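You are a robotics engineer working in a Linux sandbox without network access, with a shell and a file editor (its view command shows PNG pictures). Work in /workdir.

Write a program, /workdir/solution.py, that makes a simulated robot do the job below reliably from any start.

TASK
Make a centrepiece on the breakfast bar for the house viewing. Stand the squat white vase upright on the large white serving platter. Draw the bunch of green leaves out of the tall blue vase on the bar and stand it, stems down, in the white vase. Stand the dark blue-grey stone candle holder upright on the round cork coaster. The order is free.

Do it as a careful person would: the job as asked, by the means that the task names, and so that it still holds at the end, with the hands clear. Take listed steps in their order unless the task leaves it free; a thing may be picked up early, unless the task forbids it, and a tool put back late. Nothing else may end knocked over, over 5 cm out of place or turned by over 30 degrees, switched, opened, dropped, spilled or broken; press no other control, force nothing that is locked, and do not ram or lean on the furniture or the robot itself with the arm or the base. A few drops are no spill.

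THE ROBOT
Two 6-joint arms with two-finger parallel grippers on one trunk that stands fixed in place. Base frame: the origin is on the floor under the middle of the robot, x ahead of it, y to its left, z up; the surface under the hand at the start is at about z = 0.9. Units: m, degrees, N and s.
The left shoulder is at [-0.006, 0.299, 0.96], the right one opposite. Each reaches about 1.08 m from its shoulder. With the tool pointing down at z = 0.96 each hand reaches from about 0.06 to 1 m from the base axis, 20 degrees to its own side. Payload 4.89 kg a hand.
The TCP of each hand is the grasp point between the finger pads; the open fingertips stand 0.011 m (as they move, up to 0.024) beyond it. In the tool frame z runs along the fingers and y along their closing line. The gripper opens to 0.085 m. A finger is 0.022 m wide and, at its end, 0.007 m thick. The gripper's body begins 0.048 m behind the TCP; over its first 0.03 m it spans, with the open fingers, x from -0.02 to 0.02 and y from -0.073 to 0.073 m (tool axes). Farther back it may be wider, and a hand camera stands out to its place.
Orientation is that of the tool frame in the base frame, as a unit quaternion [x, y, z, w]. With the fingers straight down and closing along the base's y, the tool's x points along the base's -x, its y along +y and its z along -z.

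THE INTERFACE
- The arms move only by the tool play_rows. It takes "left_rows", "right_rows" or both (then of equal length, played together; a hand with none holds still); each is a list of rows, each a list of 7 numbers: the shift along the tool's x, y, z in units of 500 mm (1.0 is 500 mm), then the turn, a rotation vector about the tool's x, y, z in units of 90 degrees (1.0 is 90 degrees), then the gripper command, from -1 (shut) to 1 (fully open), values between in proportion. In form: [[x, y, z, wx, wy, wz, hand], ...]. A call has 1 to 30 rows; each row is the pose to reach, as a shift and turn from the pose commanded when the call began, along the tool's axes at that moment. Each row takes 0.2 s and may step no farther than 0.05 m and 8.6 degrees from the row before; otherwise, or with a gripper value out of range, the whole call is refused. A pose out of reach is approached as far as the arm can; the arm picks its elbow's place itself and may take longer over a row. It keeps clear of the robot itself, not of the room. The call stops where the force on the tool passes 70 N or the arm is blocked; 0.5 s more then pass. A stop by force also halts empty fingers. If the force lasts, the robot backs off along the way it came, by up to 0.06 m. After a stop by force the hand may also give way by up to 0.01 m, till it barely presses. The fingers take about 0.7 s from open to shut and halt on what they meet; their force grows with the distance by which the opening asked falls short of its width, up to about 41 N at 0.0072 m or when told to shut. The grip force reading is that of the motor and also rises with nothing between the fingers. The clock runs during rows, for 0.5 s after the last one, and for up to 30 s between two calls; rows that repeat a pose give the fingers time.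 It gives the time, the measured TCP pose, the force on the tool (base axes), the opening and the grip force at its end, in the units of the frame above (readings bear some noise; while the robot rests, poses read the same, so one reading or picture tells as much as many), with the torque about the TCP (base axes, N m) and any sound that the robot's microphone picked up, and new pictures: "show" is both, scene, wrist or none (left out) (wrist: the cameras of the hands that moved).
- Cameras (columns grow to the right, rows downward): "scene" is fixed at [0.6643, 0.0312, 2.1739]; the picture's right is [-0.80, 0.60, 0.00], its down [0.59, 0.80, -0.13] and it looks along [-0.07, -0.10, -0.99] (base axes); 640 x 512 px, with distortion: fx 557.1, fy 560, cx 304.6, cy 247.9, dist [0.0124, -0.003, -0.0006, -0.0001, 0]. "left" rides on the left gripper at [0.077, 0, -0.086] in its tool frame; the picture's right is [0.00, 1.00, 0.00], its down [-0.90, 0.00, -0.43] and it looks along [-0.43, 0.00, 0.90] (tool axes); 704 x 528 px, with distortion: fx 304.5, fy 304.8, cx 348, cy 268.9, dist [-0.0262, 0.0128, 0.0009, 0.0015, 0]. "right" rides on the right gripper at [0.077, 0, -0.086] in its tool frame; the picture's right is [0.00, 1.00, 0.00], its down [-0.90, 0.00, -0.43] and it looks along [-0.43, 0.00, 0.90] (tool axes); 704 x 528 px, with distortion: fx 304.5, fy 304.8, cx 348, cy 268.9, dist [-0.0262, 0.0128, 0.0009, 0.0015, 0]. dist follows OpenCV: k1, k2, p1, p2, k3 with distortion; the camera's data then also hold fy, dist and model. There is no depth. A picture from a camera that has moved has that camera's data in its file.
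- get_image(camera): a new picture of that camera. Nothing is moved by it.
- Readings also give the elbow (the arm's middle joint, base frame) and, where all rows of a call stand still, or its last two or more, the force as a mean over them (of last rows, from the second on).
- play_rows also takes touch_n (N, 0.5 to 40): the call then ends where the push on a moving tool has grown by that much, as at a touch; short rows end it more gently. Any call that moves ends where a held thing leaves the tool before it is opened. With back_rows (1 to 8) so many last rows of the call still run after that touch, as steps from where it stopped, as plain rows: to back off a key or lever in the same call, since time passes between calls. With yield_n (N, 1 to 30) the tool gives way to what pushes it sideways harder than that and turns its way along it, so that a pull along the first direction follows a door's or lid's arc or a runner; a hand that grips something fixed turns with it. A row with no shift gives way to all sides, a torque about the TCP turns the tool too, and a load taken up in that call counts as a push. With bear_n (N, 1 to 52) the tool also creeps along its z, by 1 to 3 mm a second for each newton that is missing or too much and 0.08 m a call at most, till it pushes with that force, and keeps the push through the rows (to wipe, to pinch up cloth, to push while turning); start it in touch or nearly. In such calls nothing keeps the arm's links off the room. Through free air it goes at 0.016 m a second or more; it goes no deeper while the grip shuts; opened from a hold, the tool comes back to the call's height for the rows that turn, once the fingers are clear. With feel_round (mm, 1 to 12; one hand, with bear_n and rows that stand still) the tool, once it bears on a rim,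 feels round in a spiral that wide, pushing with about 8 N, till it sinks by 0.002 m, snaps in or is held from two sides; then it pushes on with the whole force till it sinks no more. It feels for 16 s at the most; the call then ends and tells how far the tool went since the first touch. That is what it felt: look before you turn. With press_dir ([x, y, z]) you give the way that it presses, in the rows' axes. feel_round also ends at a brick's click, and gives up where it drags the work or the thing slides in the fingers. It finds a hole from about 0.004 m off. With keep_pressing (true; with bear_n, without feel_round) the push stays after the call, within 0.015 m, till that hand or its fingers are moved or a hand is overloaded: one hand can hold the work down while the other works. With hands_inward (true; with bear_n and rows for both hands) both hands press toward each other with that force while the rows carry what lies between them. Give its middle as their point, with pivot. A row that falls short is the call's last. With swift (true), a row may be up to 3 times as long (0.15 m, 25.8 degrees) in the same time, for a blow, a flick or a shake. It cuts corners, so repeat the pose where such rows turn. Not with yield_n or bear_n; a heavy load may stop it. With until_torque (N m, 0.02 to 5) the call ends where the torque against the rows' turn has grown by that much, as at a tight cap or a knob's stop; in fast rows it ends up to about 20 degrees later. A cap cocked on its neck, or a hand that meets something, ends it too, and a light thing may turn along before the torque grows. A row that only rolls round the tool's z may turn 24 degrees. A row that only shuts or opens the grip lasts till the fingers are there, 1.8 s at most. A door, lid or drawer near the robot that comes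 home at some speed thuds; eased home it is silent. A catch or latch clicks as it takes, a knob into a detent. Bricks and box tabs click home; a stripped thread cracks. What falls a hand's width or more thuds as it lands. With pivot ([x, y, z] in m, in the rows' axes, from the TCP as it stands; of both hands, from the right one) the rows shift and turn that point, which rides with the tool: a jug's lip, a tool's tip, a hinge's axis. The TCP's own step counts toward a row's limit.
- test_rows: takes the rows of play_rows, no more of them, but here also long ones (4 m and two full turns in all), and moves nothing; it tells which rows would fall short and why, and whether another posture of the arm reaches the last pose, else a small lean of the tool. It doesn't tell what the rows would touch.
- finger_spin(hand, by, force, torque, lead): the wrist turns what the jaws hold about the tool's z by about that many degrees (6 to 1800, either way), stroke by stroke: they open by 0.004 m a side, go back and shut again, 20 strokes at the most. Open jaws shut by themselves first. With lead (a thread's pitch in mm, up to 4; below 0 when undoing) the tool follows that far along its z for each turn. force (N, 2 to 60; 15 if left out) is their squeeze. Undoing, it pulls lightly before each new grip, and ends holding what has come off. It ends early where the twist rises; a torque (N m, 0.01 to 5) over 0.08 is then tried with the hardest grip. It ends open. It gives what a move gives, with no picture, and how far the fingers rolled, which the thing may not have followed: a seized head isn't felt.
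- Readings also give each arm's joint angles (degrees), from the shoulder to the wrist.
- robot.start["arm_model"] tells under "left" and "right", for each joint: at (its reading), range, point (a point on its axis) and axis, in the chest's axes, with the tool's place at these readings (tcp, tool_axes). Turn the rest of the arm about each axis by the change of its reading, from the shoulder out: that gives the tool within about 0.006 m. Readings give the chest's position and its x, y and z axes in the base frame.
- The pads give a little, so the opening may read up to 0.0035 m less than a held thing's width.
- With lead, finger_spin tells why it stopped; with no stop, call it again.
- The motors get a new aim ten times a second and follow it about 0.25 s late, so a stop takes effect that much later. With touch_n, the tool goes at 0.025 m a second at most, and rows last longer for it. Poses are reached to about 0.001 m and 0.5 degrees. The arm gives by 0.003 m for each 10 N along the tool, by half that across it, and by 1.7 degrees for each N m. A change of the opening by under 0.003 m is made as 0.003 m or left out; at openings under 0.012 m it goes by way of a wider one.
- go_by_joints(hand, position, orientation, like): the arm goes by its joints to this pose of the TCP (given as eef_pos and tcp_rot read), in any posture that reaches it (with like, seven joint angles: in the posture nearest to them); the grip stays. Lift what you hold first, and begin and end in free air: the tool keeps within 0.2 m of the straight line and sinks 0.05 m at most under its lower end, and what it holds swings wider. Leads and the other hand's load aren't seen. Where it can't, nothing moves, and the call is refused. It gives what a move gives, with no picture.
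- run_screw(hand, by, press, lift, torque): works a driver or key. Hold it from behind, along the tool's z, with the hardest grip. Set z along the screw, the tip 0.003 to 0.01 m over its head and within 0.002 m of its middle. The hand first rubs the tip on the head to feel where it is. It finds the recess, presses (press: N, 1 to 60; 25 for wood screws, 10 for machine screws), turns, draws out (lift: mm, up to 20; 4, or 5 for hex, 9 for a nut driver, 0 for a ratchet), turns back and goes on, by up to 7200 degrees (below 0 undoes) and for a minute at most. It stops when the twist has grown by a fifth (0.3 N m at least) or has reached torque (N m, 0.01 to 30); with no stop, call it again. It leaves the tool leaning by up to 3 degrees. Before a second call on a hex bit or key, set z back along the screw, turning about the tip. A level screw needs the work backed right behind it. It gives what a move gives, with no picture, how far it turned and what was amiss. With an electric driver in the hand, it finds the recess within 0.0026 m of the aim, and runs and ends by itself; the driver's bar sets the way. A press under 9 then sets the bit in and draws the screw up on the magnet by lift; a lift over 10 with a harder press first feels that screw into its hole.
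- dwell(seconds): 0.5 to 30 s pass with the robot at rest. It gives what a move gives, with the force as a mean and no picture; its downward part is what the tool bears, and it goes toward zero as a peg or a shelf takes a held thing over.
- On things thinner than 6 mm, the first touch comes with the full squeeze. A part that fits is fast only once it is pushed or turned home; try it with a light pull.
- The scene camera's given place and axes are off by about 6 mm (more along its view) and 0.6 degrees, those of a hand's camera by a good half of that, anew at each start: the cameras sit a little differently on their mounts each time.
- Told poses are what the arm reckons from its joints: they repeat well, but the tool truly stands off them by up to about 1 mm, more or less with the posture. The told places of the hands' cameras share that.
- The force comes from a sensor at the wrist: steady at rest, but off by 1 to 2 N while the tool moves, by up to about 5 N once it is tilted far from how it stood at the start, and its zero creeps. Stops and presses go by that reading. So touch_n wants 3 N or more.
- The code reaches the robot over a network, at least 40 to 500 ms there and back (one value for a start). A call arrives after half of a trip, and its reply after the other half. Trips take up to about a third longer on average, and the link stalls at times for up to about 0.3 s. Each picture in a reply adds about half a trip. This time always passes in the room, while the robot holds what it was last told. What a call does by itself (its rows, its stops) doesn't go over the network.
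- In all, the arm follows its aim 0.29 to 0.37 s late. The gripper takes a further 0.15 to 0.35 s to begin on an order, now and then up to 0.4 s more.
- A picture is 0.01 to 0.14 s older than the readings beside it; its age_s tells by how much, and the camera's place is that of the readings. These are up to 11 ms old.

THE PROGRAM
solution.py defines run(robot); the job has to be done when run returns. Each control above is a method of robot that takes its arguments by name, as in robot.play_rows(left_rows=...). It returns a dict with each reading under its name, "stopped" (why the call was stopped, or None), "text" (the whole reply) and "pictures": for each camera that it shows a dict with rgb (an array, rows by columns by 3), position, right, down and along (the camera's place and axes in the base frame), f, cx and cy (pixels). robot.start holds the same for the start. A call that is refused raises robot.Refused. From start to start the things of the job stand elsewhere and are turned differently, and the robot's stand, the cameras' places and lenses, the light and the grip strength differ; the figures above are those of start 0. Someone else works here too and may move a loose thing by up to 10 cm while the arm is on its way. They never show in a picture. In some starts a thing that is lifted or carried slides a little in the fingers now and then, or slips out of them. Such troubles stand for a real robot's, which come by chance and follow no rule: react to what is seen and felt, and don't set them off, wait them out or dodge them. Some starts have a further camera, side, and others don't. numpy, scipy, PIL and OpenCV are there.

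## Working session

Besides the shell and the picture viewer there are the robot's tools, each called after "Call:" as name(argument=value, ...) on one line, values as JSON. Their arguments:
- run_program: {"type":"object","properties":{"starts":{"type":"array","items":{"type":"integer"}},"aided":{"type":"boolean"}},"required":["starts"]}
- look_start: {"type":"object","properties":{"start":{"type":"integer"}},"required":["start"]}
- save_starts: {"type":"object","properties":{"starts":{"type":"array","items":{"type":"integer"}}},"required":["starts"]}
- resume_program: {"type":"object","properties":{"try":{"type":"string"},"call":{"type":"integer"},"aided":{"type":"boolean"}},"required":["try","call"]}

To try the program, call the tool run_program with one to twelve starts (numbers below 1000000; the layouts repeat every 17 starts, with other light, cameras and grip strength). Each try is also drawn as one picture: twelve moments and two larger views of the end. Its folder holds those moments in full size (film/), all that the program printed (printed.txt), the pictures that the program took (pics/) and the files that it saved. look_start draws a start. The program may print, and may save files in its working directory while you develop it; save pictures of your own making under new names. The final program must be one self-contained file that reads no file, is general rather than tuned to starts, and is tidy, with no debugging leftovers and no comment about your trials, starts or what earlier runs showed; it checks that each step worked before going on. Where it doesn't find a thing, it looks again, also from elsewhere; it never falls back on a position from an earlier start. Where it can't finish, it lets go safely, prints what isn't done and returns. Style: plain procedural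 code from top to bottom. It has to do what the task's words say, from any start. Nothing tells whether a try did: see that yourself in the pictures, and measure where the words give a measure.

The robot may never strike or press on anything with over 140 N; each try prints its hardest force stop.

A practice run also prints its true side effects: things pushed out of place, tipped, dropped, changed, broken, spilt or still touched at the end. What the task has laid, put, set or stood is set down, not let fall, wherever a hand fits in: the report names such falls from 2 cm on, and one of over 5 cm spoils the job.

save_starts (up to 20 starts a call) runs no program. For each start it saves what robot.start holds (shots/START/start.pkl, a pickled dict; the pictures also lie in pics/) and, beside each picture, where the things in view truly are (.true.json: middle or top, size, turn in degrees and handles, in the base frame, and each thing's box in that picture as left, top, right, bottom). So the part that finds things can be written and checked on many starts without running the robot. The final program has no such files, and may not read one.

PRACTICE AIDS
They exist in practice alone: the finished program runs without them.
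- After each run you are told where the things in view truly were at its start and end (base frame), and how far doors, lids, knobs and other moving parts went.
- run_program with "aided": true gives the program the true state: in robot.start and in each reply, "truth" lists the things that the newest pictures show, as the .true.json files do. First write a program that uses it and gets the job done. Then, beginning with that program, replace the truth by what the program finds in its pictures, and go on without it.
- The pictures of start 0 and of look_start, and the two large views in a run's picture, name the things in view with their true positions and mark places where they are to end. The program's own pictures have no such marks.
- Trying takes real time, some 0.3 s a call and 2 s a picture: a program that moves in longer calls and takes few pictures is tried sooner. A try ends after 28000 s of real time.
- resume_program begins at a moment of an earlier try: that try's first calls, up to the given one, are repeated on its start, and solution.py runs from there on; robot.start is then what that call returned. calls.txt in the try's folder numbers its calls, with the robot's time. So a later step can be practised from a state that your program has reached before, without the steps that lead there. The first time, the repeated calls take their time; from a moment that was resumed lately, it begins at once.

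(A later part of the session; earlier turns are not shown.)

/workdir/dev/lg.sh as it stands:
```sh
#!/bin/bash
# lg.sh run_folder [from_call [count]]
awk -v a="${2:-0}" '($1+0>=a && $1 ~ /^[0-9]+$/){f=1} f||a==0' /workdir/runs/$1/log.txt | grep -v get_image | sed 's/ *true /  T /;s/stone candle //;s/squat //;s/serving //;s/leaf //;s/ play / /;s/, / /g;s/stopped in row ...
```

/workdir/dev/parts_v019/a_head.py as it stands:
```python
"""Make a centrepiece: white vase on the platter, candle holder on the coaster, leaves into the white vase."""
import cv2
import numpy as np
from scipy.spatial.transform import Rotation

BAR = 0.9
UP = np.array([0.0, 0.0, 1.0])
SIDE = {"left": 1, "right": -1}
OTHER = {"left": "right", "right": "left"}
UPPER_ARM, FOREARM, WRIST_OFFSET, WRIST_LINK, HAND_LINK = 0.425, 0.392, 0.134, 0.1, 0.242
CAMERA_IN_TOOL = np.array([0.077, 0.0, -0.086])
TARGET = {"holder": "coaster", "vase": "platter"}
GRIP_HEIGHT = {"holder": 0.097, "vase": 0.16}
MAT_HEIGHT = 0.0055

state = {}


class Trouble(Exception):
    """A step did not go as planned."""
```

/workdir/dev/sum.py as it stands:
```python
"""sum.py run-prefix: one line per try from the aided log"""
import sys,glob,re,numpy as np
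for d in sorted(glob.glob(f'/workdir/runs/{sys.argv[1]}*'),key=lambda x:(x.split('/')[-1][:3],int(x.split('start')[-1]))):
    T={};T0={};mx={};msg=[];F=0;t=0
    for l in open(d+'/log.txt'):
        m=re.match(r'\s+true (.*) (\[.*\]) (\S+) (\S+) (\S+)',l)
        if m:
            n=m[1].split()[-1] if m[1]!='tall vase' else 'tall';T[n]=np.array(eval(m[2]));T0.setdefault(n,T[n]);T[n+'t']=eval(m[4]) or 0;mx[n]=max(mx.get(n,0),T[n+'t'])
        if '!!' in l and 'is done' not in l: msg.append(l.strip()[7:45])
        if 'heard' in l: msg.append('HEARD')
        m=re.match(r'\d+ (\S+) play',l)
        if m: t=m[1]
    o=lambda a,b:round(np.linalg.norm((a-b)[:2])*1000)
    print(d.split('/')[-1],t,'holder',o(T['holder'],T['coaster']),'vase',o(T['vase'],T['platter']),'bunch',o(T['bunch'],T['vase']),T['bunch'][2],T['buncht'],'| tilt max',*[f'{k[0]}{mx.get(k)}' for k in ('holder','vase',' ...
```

Call:
run_program(starts=[27,7,8,42,43,44,45,46,47,48,49,50], aided=true)

```text
start 27: the program ran to its end; ended at 193 s after 112 calls; force stops 0; side effects: none; picture: runs/020_start27/film.png
truly, at the start (base frame, m): stone candle holder middle [0.684, -0.222, 0.962], turned -68.0 degrees; coaster middle [0.45, 0.553, 0.903], turned 64.0 degrees; squat vase middle [0.658, 0.044, 0.988], turned -99.0 degrees; serving platter middle [0.375, 0.146, 0.912], turned -100.0 degrees; leaf bunch middle [0.75, -0.27, 1.092], turned -90.0 degrees; white vase top [0.658, 0.044, 0.906], turned -99.0 degrees
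truly, at the end (base frame, m): stone candle holder middle [0.449, 0.547, 0.968], turned 25.0 degrees; coaster middle [0.45, 0.553, 0.903], turned 64.0 degrees; squat vase middle [0.377, 0.14, 0.993], turned -99.0 degrees; serving platter middle [0.375, 0.146, 0.912], turned -100.0 degrees; leaf bunch middle [0.368, 0.147, 1.104], turned -71.0 degrees
truly, parts that move: kettle switch turns from 0 (shut) to 14 (open) degrees: 0 at the start, 0 to 0 on the way, 0 at the end
The centrepiece is done.

start 7: the program ran to its end; ended at 276 s after 123 calls; force stops 0; side effects: none; picture: runs/020_start7/film.png
truly, at the start (base frame, m): stone candle holder middle [0.684, -0.222, 0.962], turned -68.0 degrees; coaster middle [0.444, 0.603, 0.903], turned -116.0 degrees; squat vase middle [0.849, -0.033, 0.988], turned 58.0 degrees; serving platter middle [0.497, 0.078, 0.912], turned 90.0 degrees; leaf bunch middle [0.75, -0.27, 1.092], turned -90.0 degrees
truly, at the end (base frame, m): stone candle holder middle [0.442, 0.606, 0.968], turned 54.0 degrees; coaster middle [0.444, 0.603, 0.903], turned -116.0 degrees; squat vase middle [0.501, 0.076, 0.993], turned 58.0 degrees; serving platter middle [0.497, 0.078, 0.912], turned 90.0 degrees; leaf bunch middle [0.494, 0.084, 1.105], turned -78.0 degrees
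truly, parts that move: kettle switch turns from 0 (shut) to 14 (open) degrees: 0 at the start, 0 to 0 on the way, 0 at the end
holder has moved by 0.082 m
The centrepiece is done.

start 8: the program ran to its end; ended at 284 s after 141 calls; force stops 0; side effects: none; picture: runs/020_start8/film.png
truly, at the start (base frame, m): stone candle holder middle [0.684, -0.222, 0.962], turned -68.0 degrees; coaster middle [0.462, 0.624, 0.903], turned 105.0 degrees; squat vase middle [0.768, -0.14, 0.988], turned -90.0 degrees; serving platter middle [0.708, 0.152, 0.912], turned -171.0 degrees; leaf bunch middle [0.75, -0.27, 1.092], turned -90.0 degrees
truly, at the end (base frame, m): stone candle holder middle [0.462, 0.622, 0.968], turned 5.0 degrees; coaster middle [0.462, 0.623, 0.903], turned 105.0 degrees; squat vase middle [0.702, 0.152, 0.993], turned -91.0 degrees; serving platter middle [0.708, 0.152, 0.912], turned -171.0 degrees; leaf bunch middle [0.696, 0.161, 1.104], turned -80.0 degrees
truly, parts that move: kettle switch turns from 0 (shut) to 14 (open) degrees: 0 at the start, 0 to 0 on the way, 0 at the end
holder has moved by 0.072 m
left hand was stopped: stopped in row 6 (left ha
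The centrepiece is done.

start 42: the program ran to its end; ended at 289 s after 143 calls; force stops 0; side effects: none; picture: runs/020_start42/film.png
truly, at the start (base frame, m): stone candle holder middle [0.684, -0.222, 0.962], turned -68.0 degrees; coaster middle [0.462, 0.624, 0.903], turned 105.0 degrees; squat vase middle [0.768, -0.14, 0.988], turned -90.0 degrees; serving platter middle [0.708, 0.152, 0.912], turned -171.0 degrees; leaf bunch middle [0.75, -0.27, 1.092], turned -90.0 degrees
truly, at the end (base frame, m): stone candle holder middle [0.457, 0.636, 0.968], turned -2.0 degrees; coaster middle [0.462, 0.625, 0.903], turned 106.0 degrees; squat vase middle [0.706, 0.148, 0.993], turned -82.0 degrees; serving platter middle [0.708, 0.152, 0.912], turned -171.0 degrees; leaf bunch middle [0.698, 0.153, 1.107], turned -88.0 degrees
truly, parts that move: kettle switch turns from 0 (shut) to 14 (open) degrees: 0 at the start, 0 to 0 on the way, 0 at the end
holder has moved by 0.058 m
left hand was stopped: stopped in row 5 (left ha
The centrepiece is done.

start 43: the program ran to its end; ended at 255 s after 149 calls; force stops 0; side effects: none; picture: runs/020_start43/film.png
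truly, at the start (base frame, m): stone candle holder middle [0.734, -0.272, 0.962], turned -68.0 degrees; coaster middle [0.631, 0.188, 0.903], turned 18.0 degrees; squat vase middle [0.766, -0.033, 0.988], turned 18.0 degrees; serving platter middle [0.413, 0.126, 0.912], turned 89.0 degrees; leaf bunch middle [0.8, -0.32, 1.092], turned -90.0 degrees
truly, at the end (base frame, m): stone candle holder middle [0.635, 0.194, 0.968], turned -50.0 degrees; coaster middle [0.631, 0.188, 0.903], turned 18.0 degrees; squat vase middle [0.416, 0.129, 0.993], turned 20.0 degrees; serving platter middle [0.413, 0.126, 0.912], turned 89.0 degrees; leaf bunch middle [0.407, 0.135, 1.105], turned -66.0 degrees
left hand was stopped: stopped in row 7 (left ha
left hand was stopped: stopped in row 6 (left ha
The centrepiece is done.

start 44: the program ran to its end; ended at 224 s after 121 calls; force stops 0; side effects: none; picture: runs/020_start44/film.png
truly, at the start (base frame, m): stone candle holder middle [0.684, -0.222, 0.962], turned -68.0 degrees; coaster middle [0.45, 0.553, 0.903], turned 64.0 degrees; squat vase middle [0.658, 0.044, 0.988], turned -99.0 degrees; serving platter middle [0.375, 0.146, 0.912], turned -100.0 degrees; leaf bunch middle [0.75, -0.27, 1.092], turned -90.0 degrees; white vase top [0.658, 0.044, 0.906], turned -99.0 degrees
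truly, at the end (base frame, m): stone candle holder middle [0.449, 0.551, 0.968], turned 25.0 degrees; coaster middle [0.45, 0.552, 0.903], turned 64.0 degrees; squat vase middle [0.372, 0.147, 0.993], turned -99.0 degrees; serving platter middle [0.375, 0.146, 0.912], turned -100.0 degrees; leaf bunch middle [0.364, 0.153, 1.105], turned -69.0 degrees
truly, parts that move: kettle switch turns from 0 (shut) to 14 (open) degrees: 0 at the start, 0 to 0 on the way, 0 at the end
holder has moved by 0.061 m
The centrepiece is done.

start 45: the program ran to its end; ended at 194 s after 108 calls; force stops 0; side effects: none; picture: runs/020_start45/film.png
truly, at the start (base frame, m): stone candle holder middle [0.684, -0.322, 0.962], turned -68.0 degrees; coaster middle [0.414, 0.388, 0.903], turned 122.0 degrees; squat vase middle [0.768, -0.24, 0.988], turned -90.0 degrees; serving platter middle [0.699, 0.03, 0.912], turned -169.0 degrees; leaf bunch middle [0.75, -0.37, 1.092], turned -90.0 degrees; white vase top [0.768, -0.24, 0.906], turned -90.0 degrees
truly, at the end (base frame, m): stone candle holder middle [0.416, 0.387, 0.968], turned -33.0 degrees; coaster middle [0.415, 0.39, 0.903], turned 122.0 degrees; squat vase middle [0.693, 0.022, 0.993], turned -87.0 degrees; serving platter middle [0.699, 0.03, 0.912], turned -169.0 degrees; leaf bunch middle [0.693, 0.03, 1.107], turned -103.0 degrees
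The centrepiece is done.

start 46: the program ran to its end; ended at 212 s after 112 calls; force stops 0; side effects: none; picture: runs/020_start46/film.png
truly, at the start (base frame, m): stone candle holder middle [0.684, -0.322, 0.962], turned -68.0 degrees; coaster middle [0.443, 0.483, 0.903], turned -94.0 degrees; squat vase middle [0.768, -0.24, 0.988], turned -90.0 degrees; serving platter middle [0.59, 0.022, 0.912], turned 71.0 degrees; leaf bunch middle [0.75, -0.37, 1.092], turned -90.0 degrees; white vase top [0.768, -0.24, 0.906], turned -90.0 degrees
truly, at the end (base frame, m): stone candle holder middle [0.439, 0.484, 0.968], turned -25.0 degrees; coaster middle [0.444, 0.483, 0.903], turned -95.0 degrees; squat vase middle [0.587, 0.021, 0.993], turned -90.0 degrees; serving platter middle [0.59, 0.022, 0.912], turned 71.0 degrees; leaf bunch middle [0.581, 0.03, 1.104], turned -85.0 degrees
truly, parts that move: kettle switch turns from 0 (shut) to 14 (open) degrees: 0 at the start, 0 to 0 on the way, 0 at the end
The centrepiece is done.

start 47: the program ran to its end; ended at 192 s after 108 calls; force stops 0; side effects: none; picture: runs/020_start47/film.png
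truly, at the start (base frame, m): stone candle holder middle [0.734, -0.272, 0.962], turned -68.0 degrees; coaster middle [0.518, 0.341, 0.903], turned 97.0 degrees; squat vase middle [0.888, -0.084, 0.988], turned -5.0 degrees; serving platter middle [0.448, -0.101, 0.912], turned 23.0 degrees; leaf bunch middle [0.8, -0.32, 1.092], turned -90.0 degrees
truly, at the end (base frame, m): stone candle holder middle [0.516, 0.337, 0.968], turned -9.0 degrees; coaster middle [0.518, 0.341, 0.903], turned 97.0 degrees; squat vase middle [0.447, -0.106, 0.993], turned -5.0 degrees; serving platter middle [0.448, -0.101, 0.912], turned 23.0 degrees; leaf bunch middle [0.441, -0.097, 1.104], turned -88.0 degrees
The centrepiece is done.

start 48: the program ran to its end; ended at 210 s after 116 calls; force stops 0; side effects: none; picture: runs/020_start48/film.png
truly, at the start (base frame, m): stone candle holder middle [0.734, -0.272, 0.962], turned -68.0 degrees; coaster middle [0.519, 0.559, 0.903], turned 57.0 degrees; squat vase middle [0.937, -0.103, 0.988], turned -113.0 degrees; serving platter middle [0.427, 0.043, 0.912], turned 113.0 degrees; leaf bunch middle [0.8, -0.32, 1.092], turned -90.0 degrees
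truly, at the end (base frame, m): stone candle holder middle [0.523, 0.568, 0.968], turned 29.0 degrees; coaster middle [0.519, 0.558, 0.903], turned 57.0 degrees; squat vase middle [0.424, 0.045, 0.993], turned -74.0 degrees; serving platter middle [0.427, 0.043, 0.912], turned 113.0 degrees; leaf bunch middle [0.418, 0.052, 1.105], turned -72.0 degrees
truly, parts that move: kettle switch turns from 0 (shut) to 14 (open) degrees: 0 at the start, 0 to 0 on the way, 0 at the end
The centrepiece is done.

start 49: the program ran to its end; ended at 199 s after 119 calls; force stops 0; side effects: none; picture: runs/020_start49/film.png
truly, at the start (base frame, m): stone candle holder middle [0.684, -0.272, 0.962], turned -68.0 degrees; coaster middle [0.43, 0.452, 0.903], turned 18.0 degrees; squat vase middle [0.954, -0.115, 0.988], turned 133.0 degrees; serving platter middle [0.438, -0.044, 0.912], turned -157.0 degrees; leaf bunch middle [0.75, -0.32, 1.092], turned -90.0 degrees
truly, at the end (base frame, m): stone candle holder middle [0.436, 0.453, 0.968], turned 35.0 degrees; coaster middle [0.429, 0.452, 0.903], turned 18.0 degrees; squat vase middle [0.445, -0.049, 0.993], turned 154.0 degrees; serving platter middle [0.438, -0.044, 0.912], turned -157.0 degrees; leaf bunch middle [0.437, -0.041, 1.104], turned -89.0 degrees
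holder has moved by 0.076 m
The centrepiece is done.

start 50: the program ran to its end; ended at 221 s after 121 calls; force stops 0; side effects: none; picture: runs/020_start50/film.png
truly, at the start (base frame, m): stone candle holder middle [0.684, -0.322, 0.962], turned -68.0 degrees; coaster middle [0.46, 0.44, 0.903], turned -151.0 degrees; squat vase middle [0.779, -0.162, 0.988], turned -173.0 degrees; serving platter middle [0.454, 0.01, 0.912], turned -96.0 degrees; leaf bunch middle [0.75, -0.37, 1.092], turned -90.0 degrees; white vase top [0.779, -0.162, 0.906], turned -173.0 degrees
truly, at the end (base frame, m): stone candle holder middle [0.466, 0.446, 0.968], turned -30.0 degrees; coaster middle [0.461, 0.441, 0.903], turned -151.0 degrees; squat vase middle [0.451, 0.01, 0.993], turned -173.0 degrees; serving platter middle [0.454, 0.01, 0.912], turned -96.0 degrees; leaf bunch middle [0.444, 0.017, 1.105], turned -76.0 degrees
truly, parts that move: kettle switch turns from 0 (shut) to 14 (open) degrees: 0 at the start, 0 to 0 on the way, 0 at the end
holder has moved by 0.067 m
The centrepiece is done.
```

```bash
cd /workdir; python3 dev/sum.py 020 | cut -c1-170; for s in 8 42 43; do echo == $s; W=125 dev/lg.sh 020_start$s 0 400 | grep -B5 -A9 "left the tool;.*measured\|!! the left hand was" | grep -v "^--" | head -40; done | head -90
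```

```text
020_start7 273.1 holder 4 vase 4 bunch 11 1.105 2 | tilt max h0 v2 t1 b10 | moved ['holder has moved by 0.082 m']
020_start8 282.1 holder 1 vase 6 bunch 11 1.104 2 | tilt max h1 v2 t1 b12 | moved ['holder has moved by 0.072 m', 'left hand was stopped: stopped in row ']
020_start27 192.0 holder 6 vase 6 bunch 11 1.104 4 | tilt max h2 v1 t1 b9 | moved 
020_start42 287.8 holder 12 vase 4 bunch 9 1.107 11 | tilt max h2 v1 t2 b11 | moved tall3 ['holder has moved by 0.058 m', 'left hand was stopped: stopped in row ']
020_start43 254.7 holder 7 vase 4 bunch 11 1.105 1 | tilt max h0 v3 t1 b11 | moved ['left hand was stopped: stopped in row ', 'left hand was stopped: stopped in row ']
020_start44 223.1 holder 1 vase 3 bunch 10 1.105 2 | tilt max h2 v1 t0 b11 | moved ['holder has moved by 0.061 m']
020_start45 192.9 holder 3 vase 10 bunch 8 1.107 11 | tilt max h2 v0 t1 b18 | moved 
020_start46 210.5 holder 5 vase 3 bunch 11 1.104 3 | tilt max h2 v1 t3 b5 | moved 
020_start47 191.2 holder 4 vase 5 bunch 11 1.104 1 | tilt max h1 v1 t1 b5 | moved 
020_start48 209.1 holder 11 vase 4 bunch 9 1.105 7 | tilt max h1 v1 t1 b16 | moved 
020_start49 199.1 holder 7 vase 9 bunch 11 1.104 9 | tilt max h2 v5 t1 b12 | moved ['holder has moved by 0.076 m']
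020_start50 220.3 holder 7 vase 3 bunch 10 1.105 2 | tilt max h3 v1 t2 b11 | moved ['holder has moved by 0.067 m']
== 8
65 128.4 left 5 [0.7716 -0.1375 1.1019] F [1.7 -1.9 -5.7] w 0.0552 39.6   
  T vase [0.771 -0.139 1.029] -90.0 2 0.939
   # check_hold foot [772 -138 942] tilt 0 err [1 1 1]
67 131.3 left 6 [0.7387 -0.0985 1.1037] F [1.6 -1.8 -0.8] w 0.045 0.0   STOP the held thing left the tool
  T vase [0.738 -0.101 0.988] -92.0 0 0.9
   !! the left hand was stopped: STOP the held thing left the tool
68 133.3 left 8 [0.7386 -0.0985 1.0854] F [1.2 -1.9 -1.1] w 0.0 32.1  touch STOP touch
69 135.3 left 2 [0.7383 -0.0981 1.0864] F [0.9 -1.6 1.6] w 0.0205 0.0   
  T vase [0.74 -0.102 0.989] -92.0 1 0.899
70 137.2 left 5 [0.7385 -0.0988 1.1148] F [2.0 -2.1 -1.0] w 0.0208 0.1   
  T vase [0.738 -0.101 0.988] -92.0 0 0.9
71 139.4 left 2 [0.7385 -0.0988 1.115] F [2.0 -1.7 -0.9] w 0.0849 0.1   
72 141.8 left 7 [0.689 -0.0385 1.1932] F [2.0 -1.8 -0.9] w 0.0849 0.1   
74 146.4 left 16 [0.4196 0.379 1.3799] F [0.7 -1.3 -0.8] w 0.0849 0.1   
75 147.8 right 2 [0.42 -0.3799 1.3798] F [0.4 0.0 -0.9] w 0.0853 0.0   
== 42
62 121.5 left 2 [0.7677 -0.1368 1.0608] F [-1.0 0.4 3.2] w 0.0553 26.9   
  T vase [0.769 -0.14 0.988] -90.0 1 0.899
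63 122.5 left 1 [0.7677 -0.1368 1.0608] F [-0.9 0.4 3.3] w 0.0553 25.9   
65 124.7 left 5 [0.769 -0.1358 1.1015] F [0.2 1.4 0.6] w 0.0356 1.7   STOP the held thing left the tool
  T vase [0.77 -0.141 0.988] -91.0 0 0.9
   !! the left hand was stopped: STOP the held thing left the tool
66 127.0 left 8 [0.7691 -0.1359 1.0763] F [-0.3 0.5 1.9] w 0.0 20.9  touch STOP touch
67 133.0 left 2 [0.7685 -0.1361 1.0788] F [-0.3 -0.4 4.8] w 0.0168 0.1   
  T vase [0.771 -0.14 0.988] -90.0 0 0.9
68 134.9 left 5 [0.7691 -0.1358 1.1068] F [0.2 0.8 0.2] w 0.0208 0.1   
  T vase [0.768 -0.148 0.989] -90.0 1 0.899
69 137.0 left 2 [0.769 -0.1358 1.1064] F [-0.3 0.8 0.3] w 0.0852 0.1   
  T vase [0.767 -0.149 0.988] -90.0 0 0.9
70 139.3 left 7 [0.7125 -0.0687 1.1728] F [-0.2 0.7 0.2] w 0.0852 0.0   
72 144.0 left 17 [0.4209 0.3805 1.3803] F [-0.1 0.4 0.3] w 0.0852 0.0   
== 43
  T holder [0.652 -0.127 1.004] -69.0 0 0.942
  T tealight [0.61 0.29 0.908] -90.0 0 0.9
   # check_hold foot [649 -126 943] tilt 0 err [-3 1 1]
20 34.5 left 7 [0.5959 -0.0216 1.0405] F [-0.6 0.5 2.4] w 0.0 30.7   STOP the held thing left the tool
  T holder [0.63 -0.065 0.962] -50.0 0 0.9
   !! the left hand was stopped: STOP the held thing left the tool
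21 36.0 left 2 [0.5961 -0.0215 1.0404] F [-0.2 0.7 2.5] w 0.0209 0.1   
22 37.6 left 5 [0.5961 -0.0214 1.0705] F [-0.4 1.2 1.7] w 0.0209 0.0   
23 39.5 left 2 [0.5961 -0.0214 1.0706] F [-0.3 1.3 1.7] w 0.0852 0.0   
24 41.6 left 7 [0.5391 0.0458 1.1364] F [-0.9 1.4 2.3] w 0.0852 0.1   
26 45.0 left 13 [0.4202 0.3794 1.3805] F [0.5 0.7 0.6] w 0.0852 0.1   
27 46.0 right 2 [0.42 -0.3801 1.3801] F [0.6 1.7 0.4] w 0.0852 0.1   
   # map_foliage [810 -330 1175] 1.76
   # locate tall vase [807 -329 900] err [-1 2] q 0.79 [0.39 0.18 0.4 0.35]
   # locate vase [767 -32 900] err [1 1] q 1.01 [0.45 0.56 0.32 0.17]
69 116.0 left 6 [0.7732 0.0177 1.1031] F [-0.8 -0.8 -4.2] w 0.0552 41.4   
  T vase [0.774 0.018 1.03] 18.0 1 0.941
   # check_hold foot [773 18 943] tilt 0 err [-1 0 1]
71 118.4 left 6 [0.6825 0.0456 1.1029] F [-0.9 0.0 0.7] w 0.0223 2.1   STOP the held thing left the tool
  T vase [0.692 0.043 0.988] 19.0 1 0.899
   !! the left hand was stopped: STOP the held thing left the tool
72 120.1 left 8 [0.6829 0.0459 1.0871] F [-0.9 0.6 1.3] w 0.0 28.8  touch STOP touch
  T vase [0.692 0.042 0.988] 19.0 0 0.9
73 121.6 left 2 [0.6827 0.0455 1.0878] F [0.0 0.4 2.4] w 0.0204 0.1   
  T vase [0.687 0.042 0.989] 19.0 3 0.898
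74 123.2 left 5 [0.6828 0.0455 1.1172] F [-0.2 0.1 -0.4] w 0.0209 0.1   
  T vase [0.692 0.042 0.988] 19.0 0 0.9
75 125.1 left 2 [0.6828 0.0455 1.117] F [-0.3 0.2 -0.5] w 0.0852 0.0   
76 127.2 left 7 [0.695 0.1222 1.1944] F [-1.3 -0.5 -0.2] w 0.0852 0.1   
78 130.8 left 14 [0.4197 0.3802 1.3802] F [-0.4 1.4 0.3] w 0.0852 0.0   
```

View /workdir/runs/020_start43/film.png

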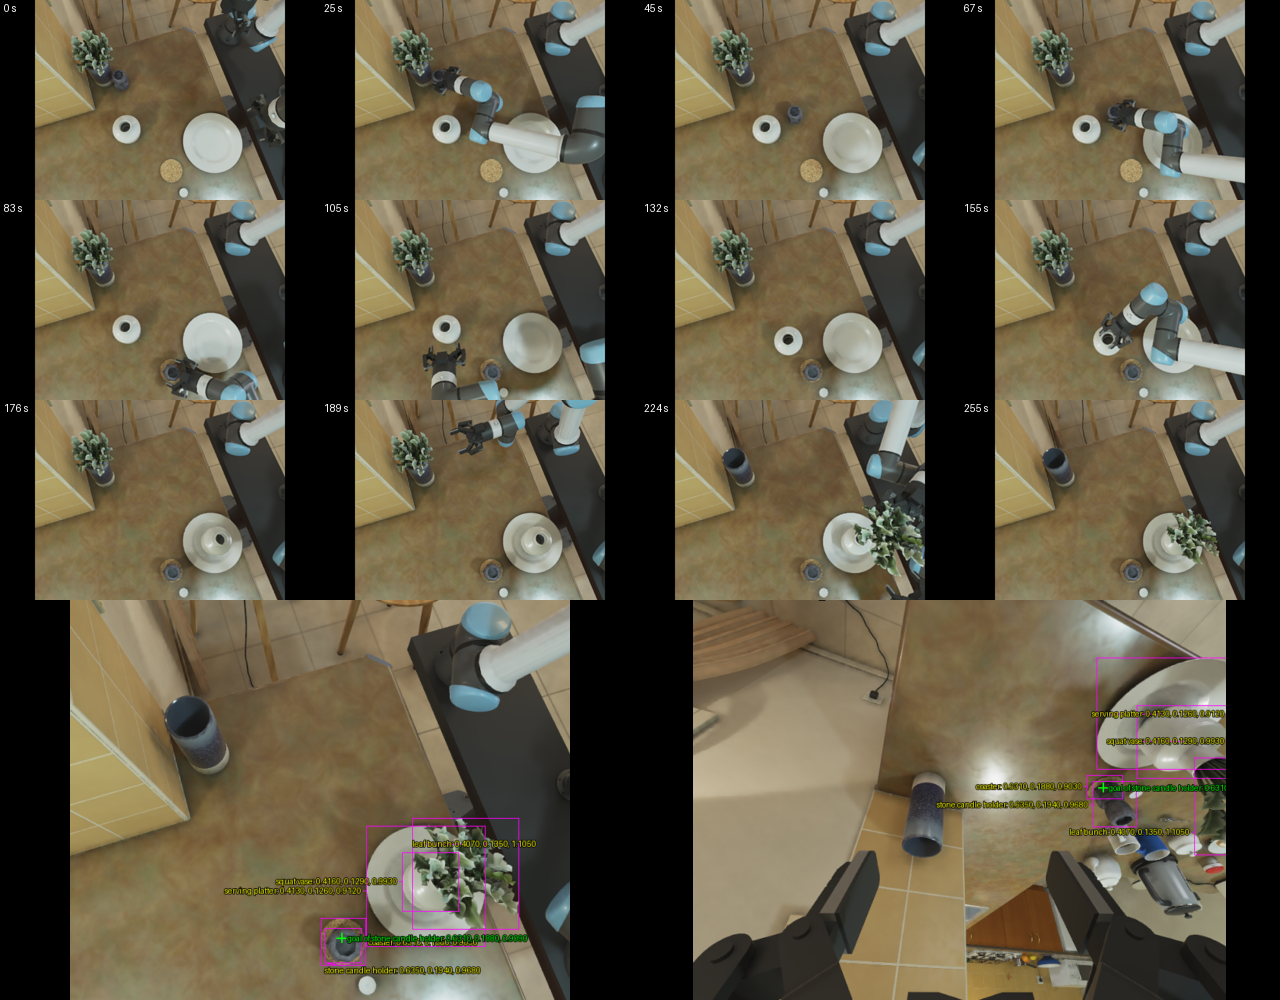

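```bash
cd /workdir; ls dev dev/parts; wc -l dev/parts/*; cat dev/build.sh
```

```text
dev:
build.sh
dry.py
e1.py
e2.py
e3.py
ids.py
lg.sh
lib0.py
lib_dev.py
load.py
m.png
m0.png
m1.png
m2.png
mont.py
o.txt
o2.txt
parts
parts_v019
show.py
sum.py
surveys.py
sweep.py
t1.py
t10.py
t11.py
t12.py
t13.py
t14.py
t15.py
t16.py
t17.py
t18.py
t19.py
t2.py
t20.py
t21.py
t22.py
t23.py
t24.py
t25.py
t26.py
t27.py
t28.py
t29.py
t3.py
t30.py
t31.py
t32.py
t33.py
t4.py
t5.py
t6.py
t7.py
t8.py
t9.py
tab.py
yaws.py

dev/parts:
a_head.py
b_plan.py
c_move.py
d_see.py
e_job.py
x_aided.py
z_wrap.py
   21 dev/parts/a_head.py
  161 dev/parts/b_plan.py
   67 dev/parts/c_move.py
  323 dev/parts/d_see.py
  519 dev/parts/e_job.py
  115 dev/parts/x_aided.py
   60 dev/parts/z_wrap.py
 1266 total
#!/bin/bash
cd /workdir/dev/parts; cat a_head.py b_plan.py c_move.py d_see.py e_job.py > ../../solution.py
[ "$1" = final ] || cat z_wrap.py >> ../../solution.py
python3 -m py_compile ../../solution.py && rm -rf ../../__pycache__
```

```bash
cd /workdir; cat dev/parts/a_head* dev/parts/b_plan*
```

```text
"""Make a centrepiece: white vase on the platter, candle holder on the coaster, leaves into the white vase."""
import cv2
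import numpy as np
from scipy.spatial.transform import Rotation

BAR = 0.9
UP = np.array([0.0, 0.0, 1.0])
SIDE = {"left": 1, "right": -1}
OTHER = {"left": "right", "right": "left"}
UPPER_ARM, FOREARM, WRIST_OFFSET, WRIST_LINK, HAND_LINK = 0.425, 0.392, 0.134, 0.1, 0.242
CAMERA_IN_TOOL = np.array([0.077, 0.0, -0.086])
TARGET = {"holder": "coaster", "vase": "platter"}
GRIP_HEIGHT = {"holder": 0.097, "vase": 0.16}
MAT_HEIGHT = 0.0055

state = {}


class Trouble(Exception):
    """A step did not go as planned."""


# ---------------------------------------------------------------- geometry and path planning

def norm(v):
    return np.linalg.norm(v, axis=-1)


def unit(v):
    v = np.asarray(v, float)
    return v / np.maximum(norm(v), 1e-9)[..., None]


def heading(yaw):
    return np.array([np.cos(np.radians(yaw)), np.sin(np.radians(yaw)), 0.0])


def level(v):
    return unit(v * np.array([1, 1, 0]))


def bearing(v):
    return np.degrees(np.arctan2(v[1], v[0]))


def spin(degrees):
    return Rotation.from_euler("z", degrees, degrees=True).as_matrix()


def tool_frame(yaw, pitch):
    """Tool axes with the fingers pointing along yaw, pitch degrees below level, closing level, camera underneath."""
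    c, s = np.cos(np.radians(pitch)), np.sin(np.radians(pitch))
    z = c * heading(yaw) - s * UP
    x = -s * heading(yaw) - c * UP
    return np.column_stack([x, np.cross(z, x), z])


def sample_path(poses, step, turn):
    """Positions and orientations along straight legs through the poses, the first one included."""
    places, frames = [poses[0][0][None]], [poses[0][1][None]]
    for (p0, r0), (p1, r1) in zip(poses, poses[1:]):
        twist = Rotation.from_matrix(r0.T @ r1).as_rotvec()
        count = int(max(1, np.ceil(norm(p1 - p0) / step), np.ceil(np.degrees(norm(twist)) / turn)))
        t = np.arange(1, count + 1)[:, None] / count
        places.append(p0 + t * (p1 - p0))
        frames.append(r0 @ Rotation.from_rotvec(t * twist).as_matrix())
    return np.concatenate(places), np.concatenate(frames)


def solve_arm(hand, places, frames):
    """Joint angles, their least margin to a limit or singularity (degrees) and balls that cover the arm."""
    side, base = SIDE[hand], state["shoulder"][hand]
    x, z = frames[:, :, 0], frames[:, :, 2]
    wrist = places - HAND_LINK * z
    out = wrist - base
    radius = np.maximum(norm(out[:, :2]), WRIST_OFFSET + 1e-6)
    swing = np.arctan2(out[:, 1], out[:, 0]) + side * np.arcsin(WRIST_OFFSET / radius)
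    ahead = np.column_stack([np.cos(swing), np.sin(swing), 0 * swing])
    across = np.cross(UP, ahead)
    inward = -side * across
    link = unit(np.cross(z, across))
    knuckle = wrist - WRIST_LINK * link
    r, h = np.sum((knuckle - base) * ahead, 1), knuckle[:, 2] - base[2]
    bend = np.arccos(np.clip((r * r + h * h - UPPER_ARM ** 2 - FOREARM ** 2) / (2 * UPPER_ARM * FOREARM), -1, 1))
    lean = np.arctan2(r, h) - np.arctan2(FOREARM * np.sin(bend), UPPER_ARM + FOREARM * np.cos(bend))
    nod = (lean + bend - np.arctan2(-link[:, 2], np.sum(link * ahead, 1)) + 1.33) % (2 * np.pi) - 1.33
    wag = np.arccos(np.clip(np.sum(z * inward, 1), -1, 1))
    roll = side * np.arctan2(np.sum(np.cross(link, x) * z, 1), -np.sum(link * x, 1))
    q = np.degrees(np.column_stack([-side * swing, lean, bend, nod, wag, roll]))
    low, high = [-48, -60, 12, -63, 14, -172], [120, 100, 158, 271, 165, 172]
    margin = np.minimum(np.minimum(q - low, high - q).min(1), (radius - 0.18) * 500)
    elbow = base + UPPER_ARM * (np.sin(lean)[:, None] * ahead + np.cos(lean)[:, None] * UP)
    fore_end = knuckle - (WRIST_OFFSET - 0.007) * inward
    balls = [(base + t * (elbow - base) + 0.138 * inward, 0.06) for t in (0.2, 0.4, 0.6, 0.8, 1.0)]
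    balls += [(elbow + t * (fore_end - elbow), 0.06 if t in (0, 1) else 0.048) for t in (0, 0.2, 0.4, 0.6, 0.8, 1)]
    balls += [((fore_end + knuckle) / 2, 0.045), (knuckle - 0.015 * link, 0.055), ((knuckle + wrist) / 2, 0.045)]
    balls += [(wrist + along * z, size) for along, size in ((-0.015, 0.055), (0.05, 0.047), (0.1, 0.047), (0.14, 0.045))]
    return q, margin, np.stack([b[0] for b in balls], 1), np.array([b[1] for b in balls])


HAND_BALLS = np.array(
    [[0, s * y, z, r] for s in (-1, 1)
     for y, z, r in ((0.046, 0.003, 0.011), (0.048, -0.018, 0.013), (0.054, -0.04, 0.02), (0.05, -0.068, 0.025))]
    + [[0, 0, -0.073, 0.025], [0.082, 0, -0.096, 0.027], [0.05, 0, -0.11, 0.02], [-0.052, 0, -0.105, 0.022]])


def hand_balls(places, frames, load=None):
    balls = HAND_BALLS if load is None else np.vstack([HAND_BALLS, load])
    return places[:, None] + np.einsum("nij,bj->nbi", frames, balls[:, :3]), balls[:, 3]


def gap_to_room(centres, radii, posts):
    """Least distance of the balls from upright cylinders (x, y, radius, bottom, top) and from the wall."""
    flat = norm(centres[..., None, :2] - posts[:, :2]) - posts[:, 2]
    high = np.maximum(posts[:, 3] - centres[..., None, 2], centres[..., None, 2] - posts[:, 4])
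    gaps = (np.hypot(np.maximum(flat, 0), np.maximum(high, 0)) + np.minimum(np.maximum(flat, high), 0)).min(-1)
    if state["wall corner"] is not None:
        beyond = (centres[..., :2] - state["wall corner"]) * [-1, 1]
        gaps = np.minimum(gaps, norm(np.maximum(beyond, 0)) + np.minimum(beyond.max(-1), 0))
    return (gaps - radii).min()


def clearance(hand, poses, posts, load=None):
    """How far arm, hand and load stay from everything along the poses (-1 if out of reach), and the joint margin."""
    places, frames = sample_path(poses, 0.025, 6)
    q, margin, arm, arm_radii = solve_arm(hand, places, frames)
    if margin.min() < 0 or np.abs(np.diff(q, axis=0)).max(initial=0) > 35:
        return -1.0, -1.0
    tool, tool_radii = hand_balls(places, frames, load)
    centres, radii = np.concatenate([arm, tool], 1), np.concatenate([arm_radii, tool_radii])
    other, other_radii = whole_arm(OTHER[hand], state["load"][OTHER[hand]])
    own = len(arm_radii) + len(HAND_BALLS)
    return min(gap_to_room(centres, radii, posts),
               (centres[:, :own, 2] - radii[:own]).min() - BAR + 0.02,
               (norm(centres[:, :, None] - other) - radii[:, None] - other_radii).min() - 0.02,
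               (norm(centres[:, 14:, None] - arm[:, None, :5]) - radii[14:, None] - arm_radii[:5]).min(),
               (norm(tool[:, :, None] - arm[:, None, 5:11]) - tool_radii[:, None] - arm_radii[5:11]).min() + 0.01,
               ), margin.min()


def whole_arm(hand, load=None):
    """Balls that cover the arm as it stands, with its hand and load."""
    place, frame = pose(hand)
    _, _, arm, arm_radii = solve_arm(hand, place[None], frame[None])
    tool, tool_radii = hand_balls(place[None], frame[None], load)
    return np.concatenate([arm[0], tool[0]]), np.concatenate([arm_radii, tool_radii])


def halfway(r0, r1, t=0.5):
    return r0 @ Rotation.from_rotvec(t * Rotation.from_matrix(r0.T @ r1).as_rotvec()).as_matrix()


def among_things(place):
    """Whether a place lies within the part of the bar that the things take up."""
    things = np.array(list(state["at"].values()))[:, :2]
    return np.all(place[:2] > things.min(0) - 0.08) and np.all(place[:2] < things.max(0) + 0.03)


def find_route(hand, start, goal, posts, load=None, rises=(0, 0.08, 0.16, 0.26), want=0.03):
    """The first of some simple routes that keeps clear, else the one that comes nearest to it, else None."""
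    want = min([want] + [clearance(hand, [end], posts, load)[0] - 0.003 for end in (start, goal)])
    if want < -0.02:
        return None
    detours = [np.zeros(3)] + [size * heading(yaw) for size in (0.07, 0.15, 0.25)
                               for yaw in (180, 135, 225, 90, 270, 45, 315, 0)]
    best, best_gap = None, min(0.008, want - 0.004)
    for rise in rises:
        ends = [(np.append(p[:2], max(start[0][2], goal[0][2]) + rise), r) for p, r in (start, goal)]
        for detour in detours:
            for along, turned in ((0.5, 0.5), (0, 0), (1, 1), (0.5, 0), (0.5, 1)):
                first, second = ends if rise else (start, goal)
                via = first[0] + along * (second[0] - first[0]) + detour, halfway(start[1], goal[1], turned)
                if load is not None and not among_things(via[0]):
                    continue
                for route in [[start, via, goal]] + [[start, first, via, second, goal]] * (rise > 0):
                    gap = clearance(hand, route, posts, load)[0]
                    if gap >= want:
                        return route
                    if gap > best_gap:
                        best, best_gap = route, gap
    return best
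```

```bash
cd /workdir; cat dev/parts/c_move*
```

```text
# ---------------------------------------------------------------- moving

# Lookouts for both hands as (x, y to the hand's own side, z, yaw to that side, pitch).
LOOKOUTS = [(0.42, 0.38, 1.38, -20, 68), (0.38, 0.24, 1.36, 0, 86), (0.42, 0.3, 1.42, -10, 52)]


def pose(hand):
    now = state["now"]
    return np.array(now[hand + "_eef_pos"], float), Rotation.from_quat(now[hand + "_tcp_rot"]).as_matrix()


def opening(hand):
    return state["now"][hand + "_width"]


def play(hand, poses, step=0.04, turn=7, **options):
    """Move through the poses, easing in and out. Returns why the move was stopped, or None."""
    places, frames = sample_path([pose(hand)] + poses, step / 4, turn / 4)
    last, marks = len(places) - 1, [0]
    while marks[-1] < last:
        marks.append(marks[-1] + min(4, len(marks) + 1, max(1, (last - marks[-1] + 1) // 2)))
    for first in range(0, len(marks) - 1, 30):
        p0, r0 = places[marks[first]], frames[marks[first]]
        part = marks[first + 1:first + 31]
        rows = np.column_stack([(places[part] - p0) @ r0 / 0.5,
                                Rotation.from_matrix(r0.T @ frames[part]).as_rotvec() / (np.pi / 2),
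                                np.full(len(part), state["grip"][hand])])
        state["now"] = state["robot"].play_rows(**{hand + "_rows": rows.tolist()}, **options)
        if state["now"]["stopped"]:
            return state["now"]["stopped"]
    return None


def move(hand, poses, **options):
    """Move through the poses and make sure that the hand got there."""
    stopped = play(hand, poses, **options)
    if stopped:
        raise Trouble(f"the {hand} hand was stopped: {stopped}")
    if norm(pose(hand)[0] - poses[-1][0]) > 0.01:
        raise Trouble(f"the {hand} hand fell short")


def set_grip(hand, *commands):
    state["grip"][hand] = commands[-1]
    state["now"] = state["robot"].play_rows(**{hand + "_rows": [[0, 0, 0, 0, 0, 0, c] for c in commands]})


def lookout(hand, number=0):
    x, y, z, yaw, pitch = LOOKOUTS[number]
    return np.array([x, y * SIDE[hand], z]), tool_frame(yaw * SIDE[hand], pitch)


def travel(hand, goal, posts):
    """Take the empty hand to a pose by a clear route, if need be by way of a lookout."""
    for stops in [[goal]] + [[lookout(hand, number), goal] for number in range(len(LOOKOUTS))]:
        routes = [find_route(hand, start, end, posts) for start, end in zip([pose(hand)] + stops, stops)]
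        if all(routes):
            move(hand, [where for route in routes for where in route[1:]])
            return
    raise Trouble(f"no clear route for the {hand} hand")


def shut(hand):
    """Shut the fingers; the second call makes sure that they have come to rest."""
    set_grip(hand, -1, -1)
    set_grip(hand, -1)
```

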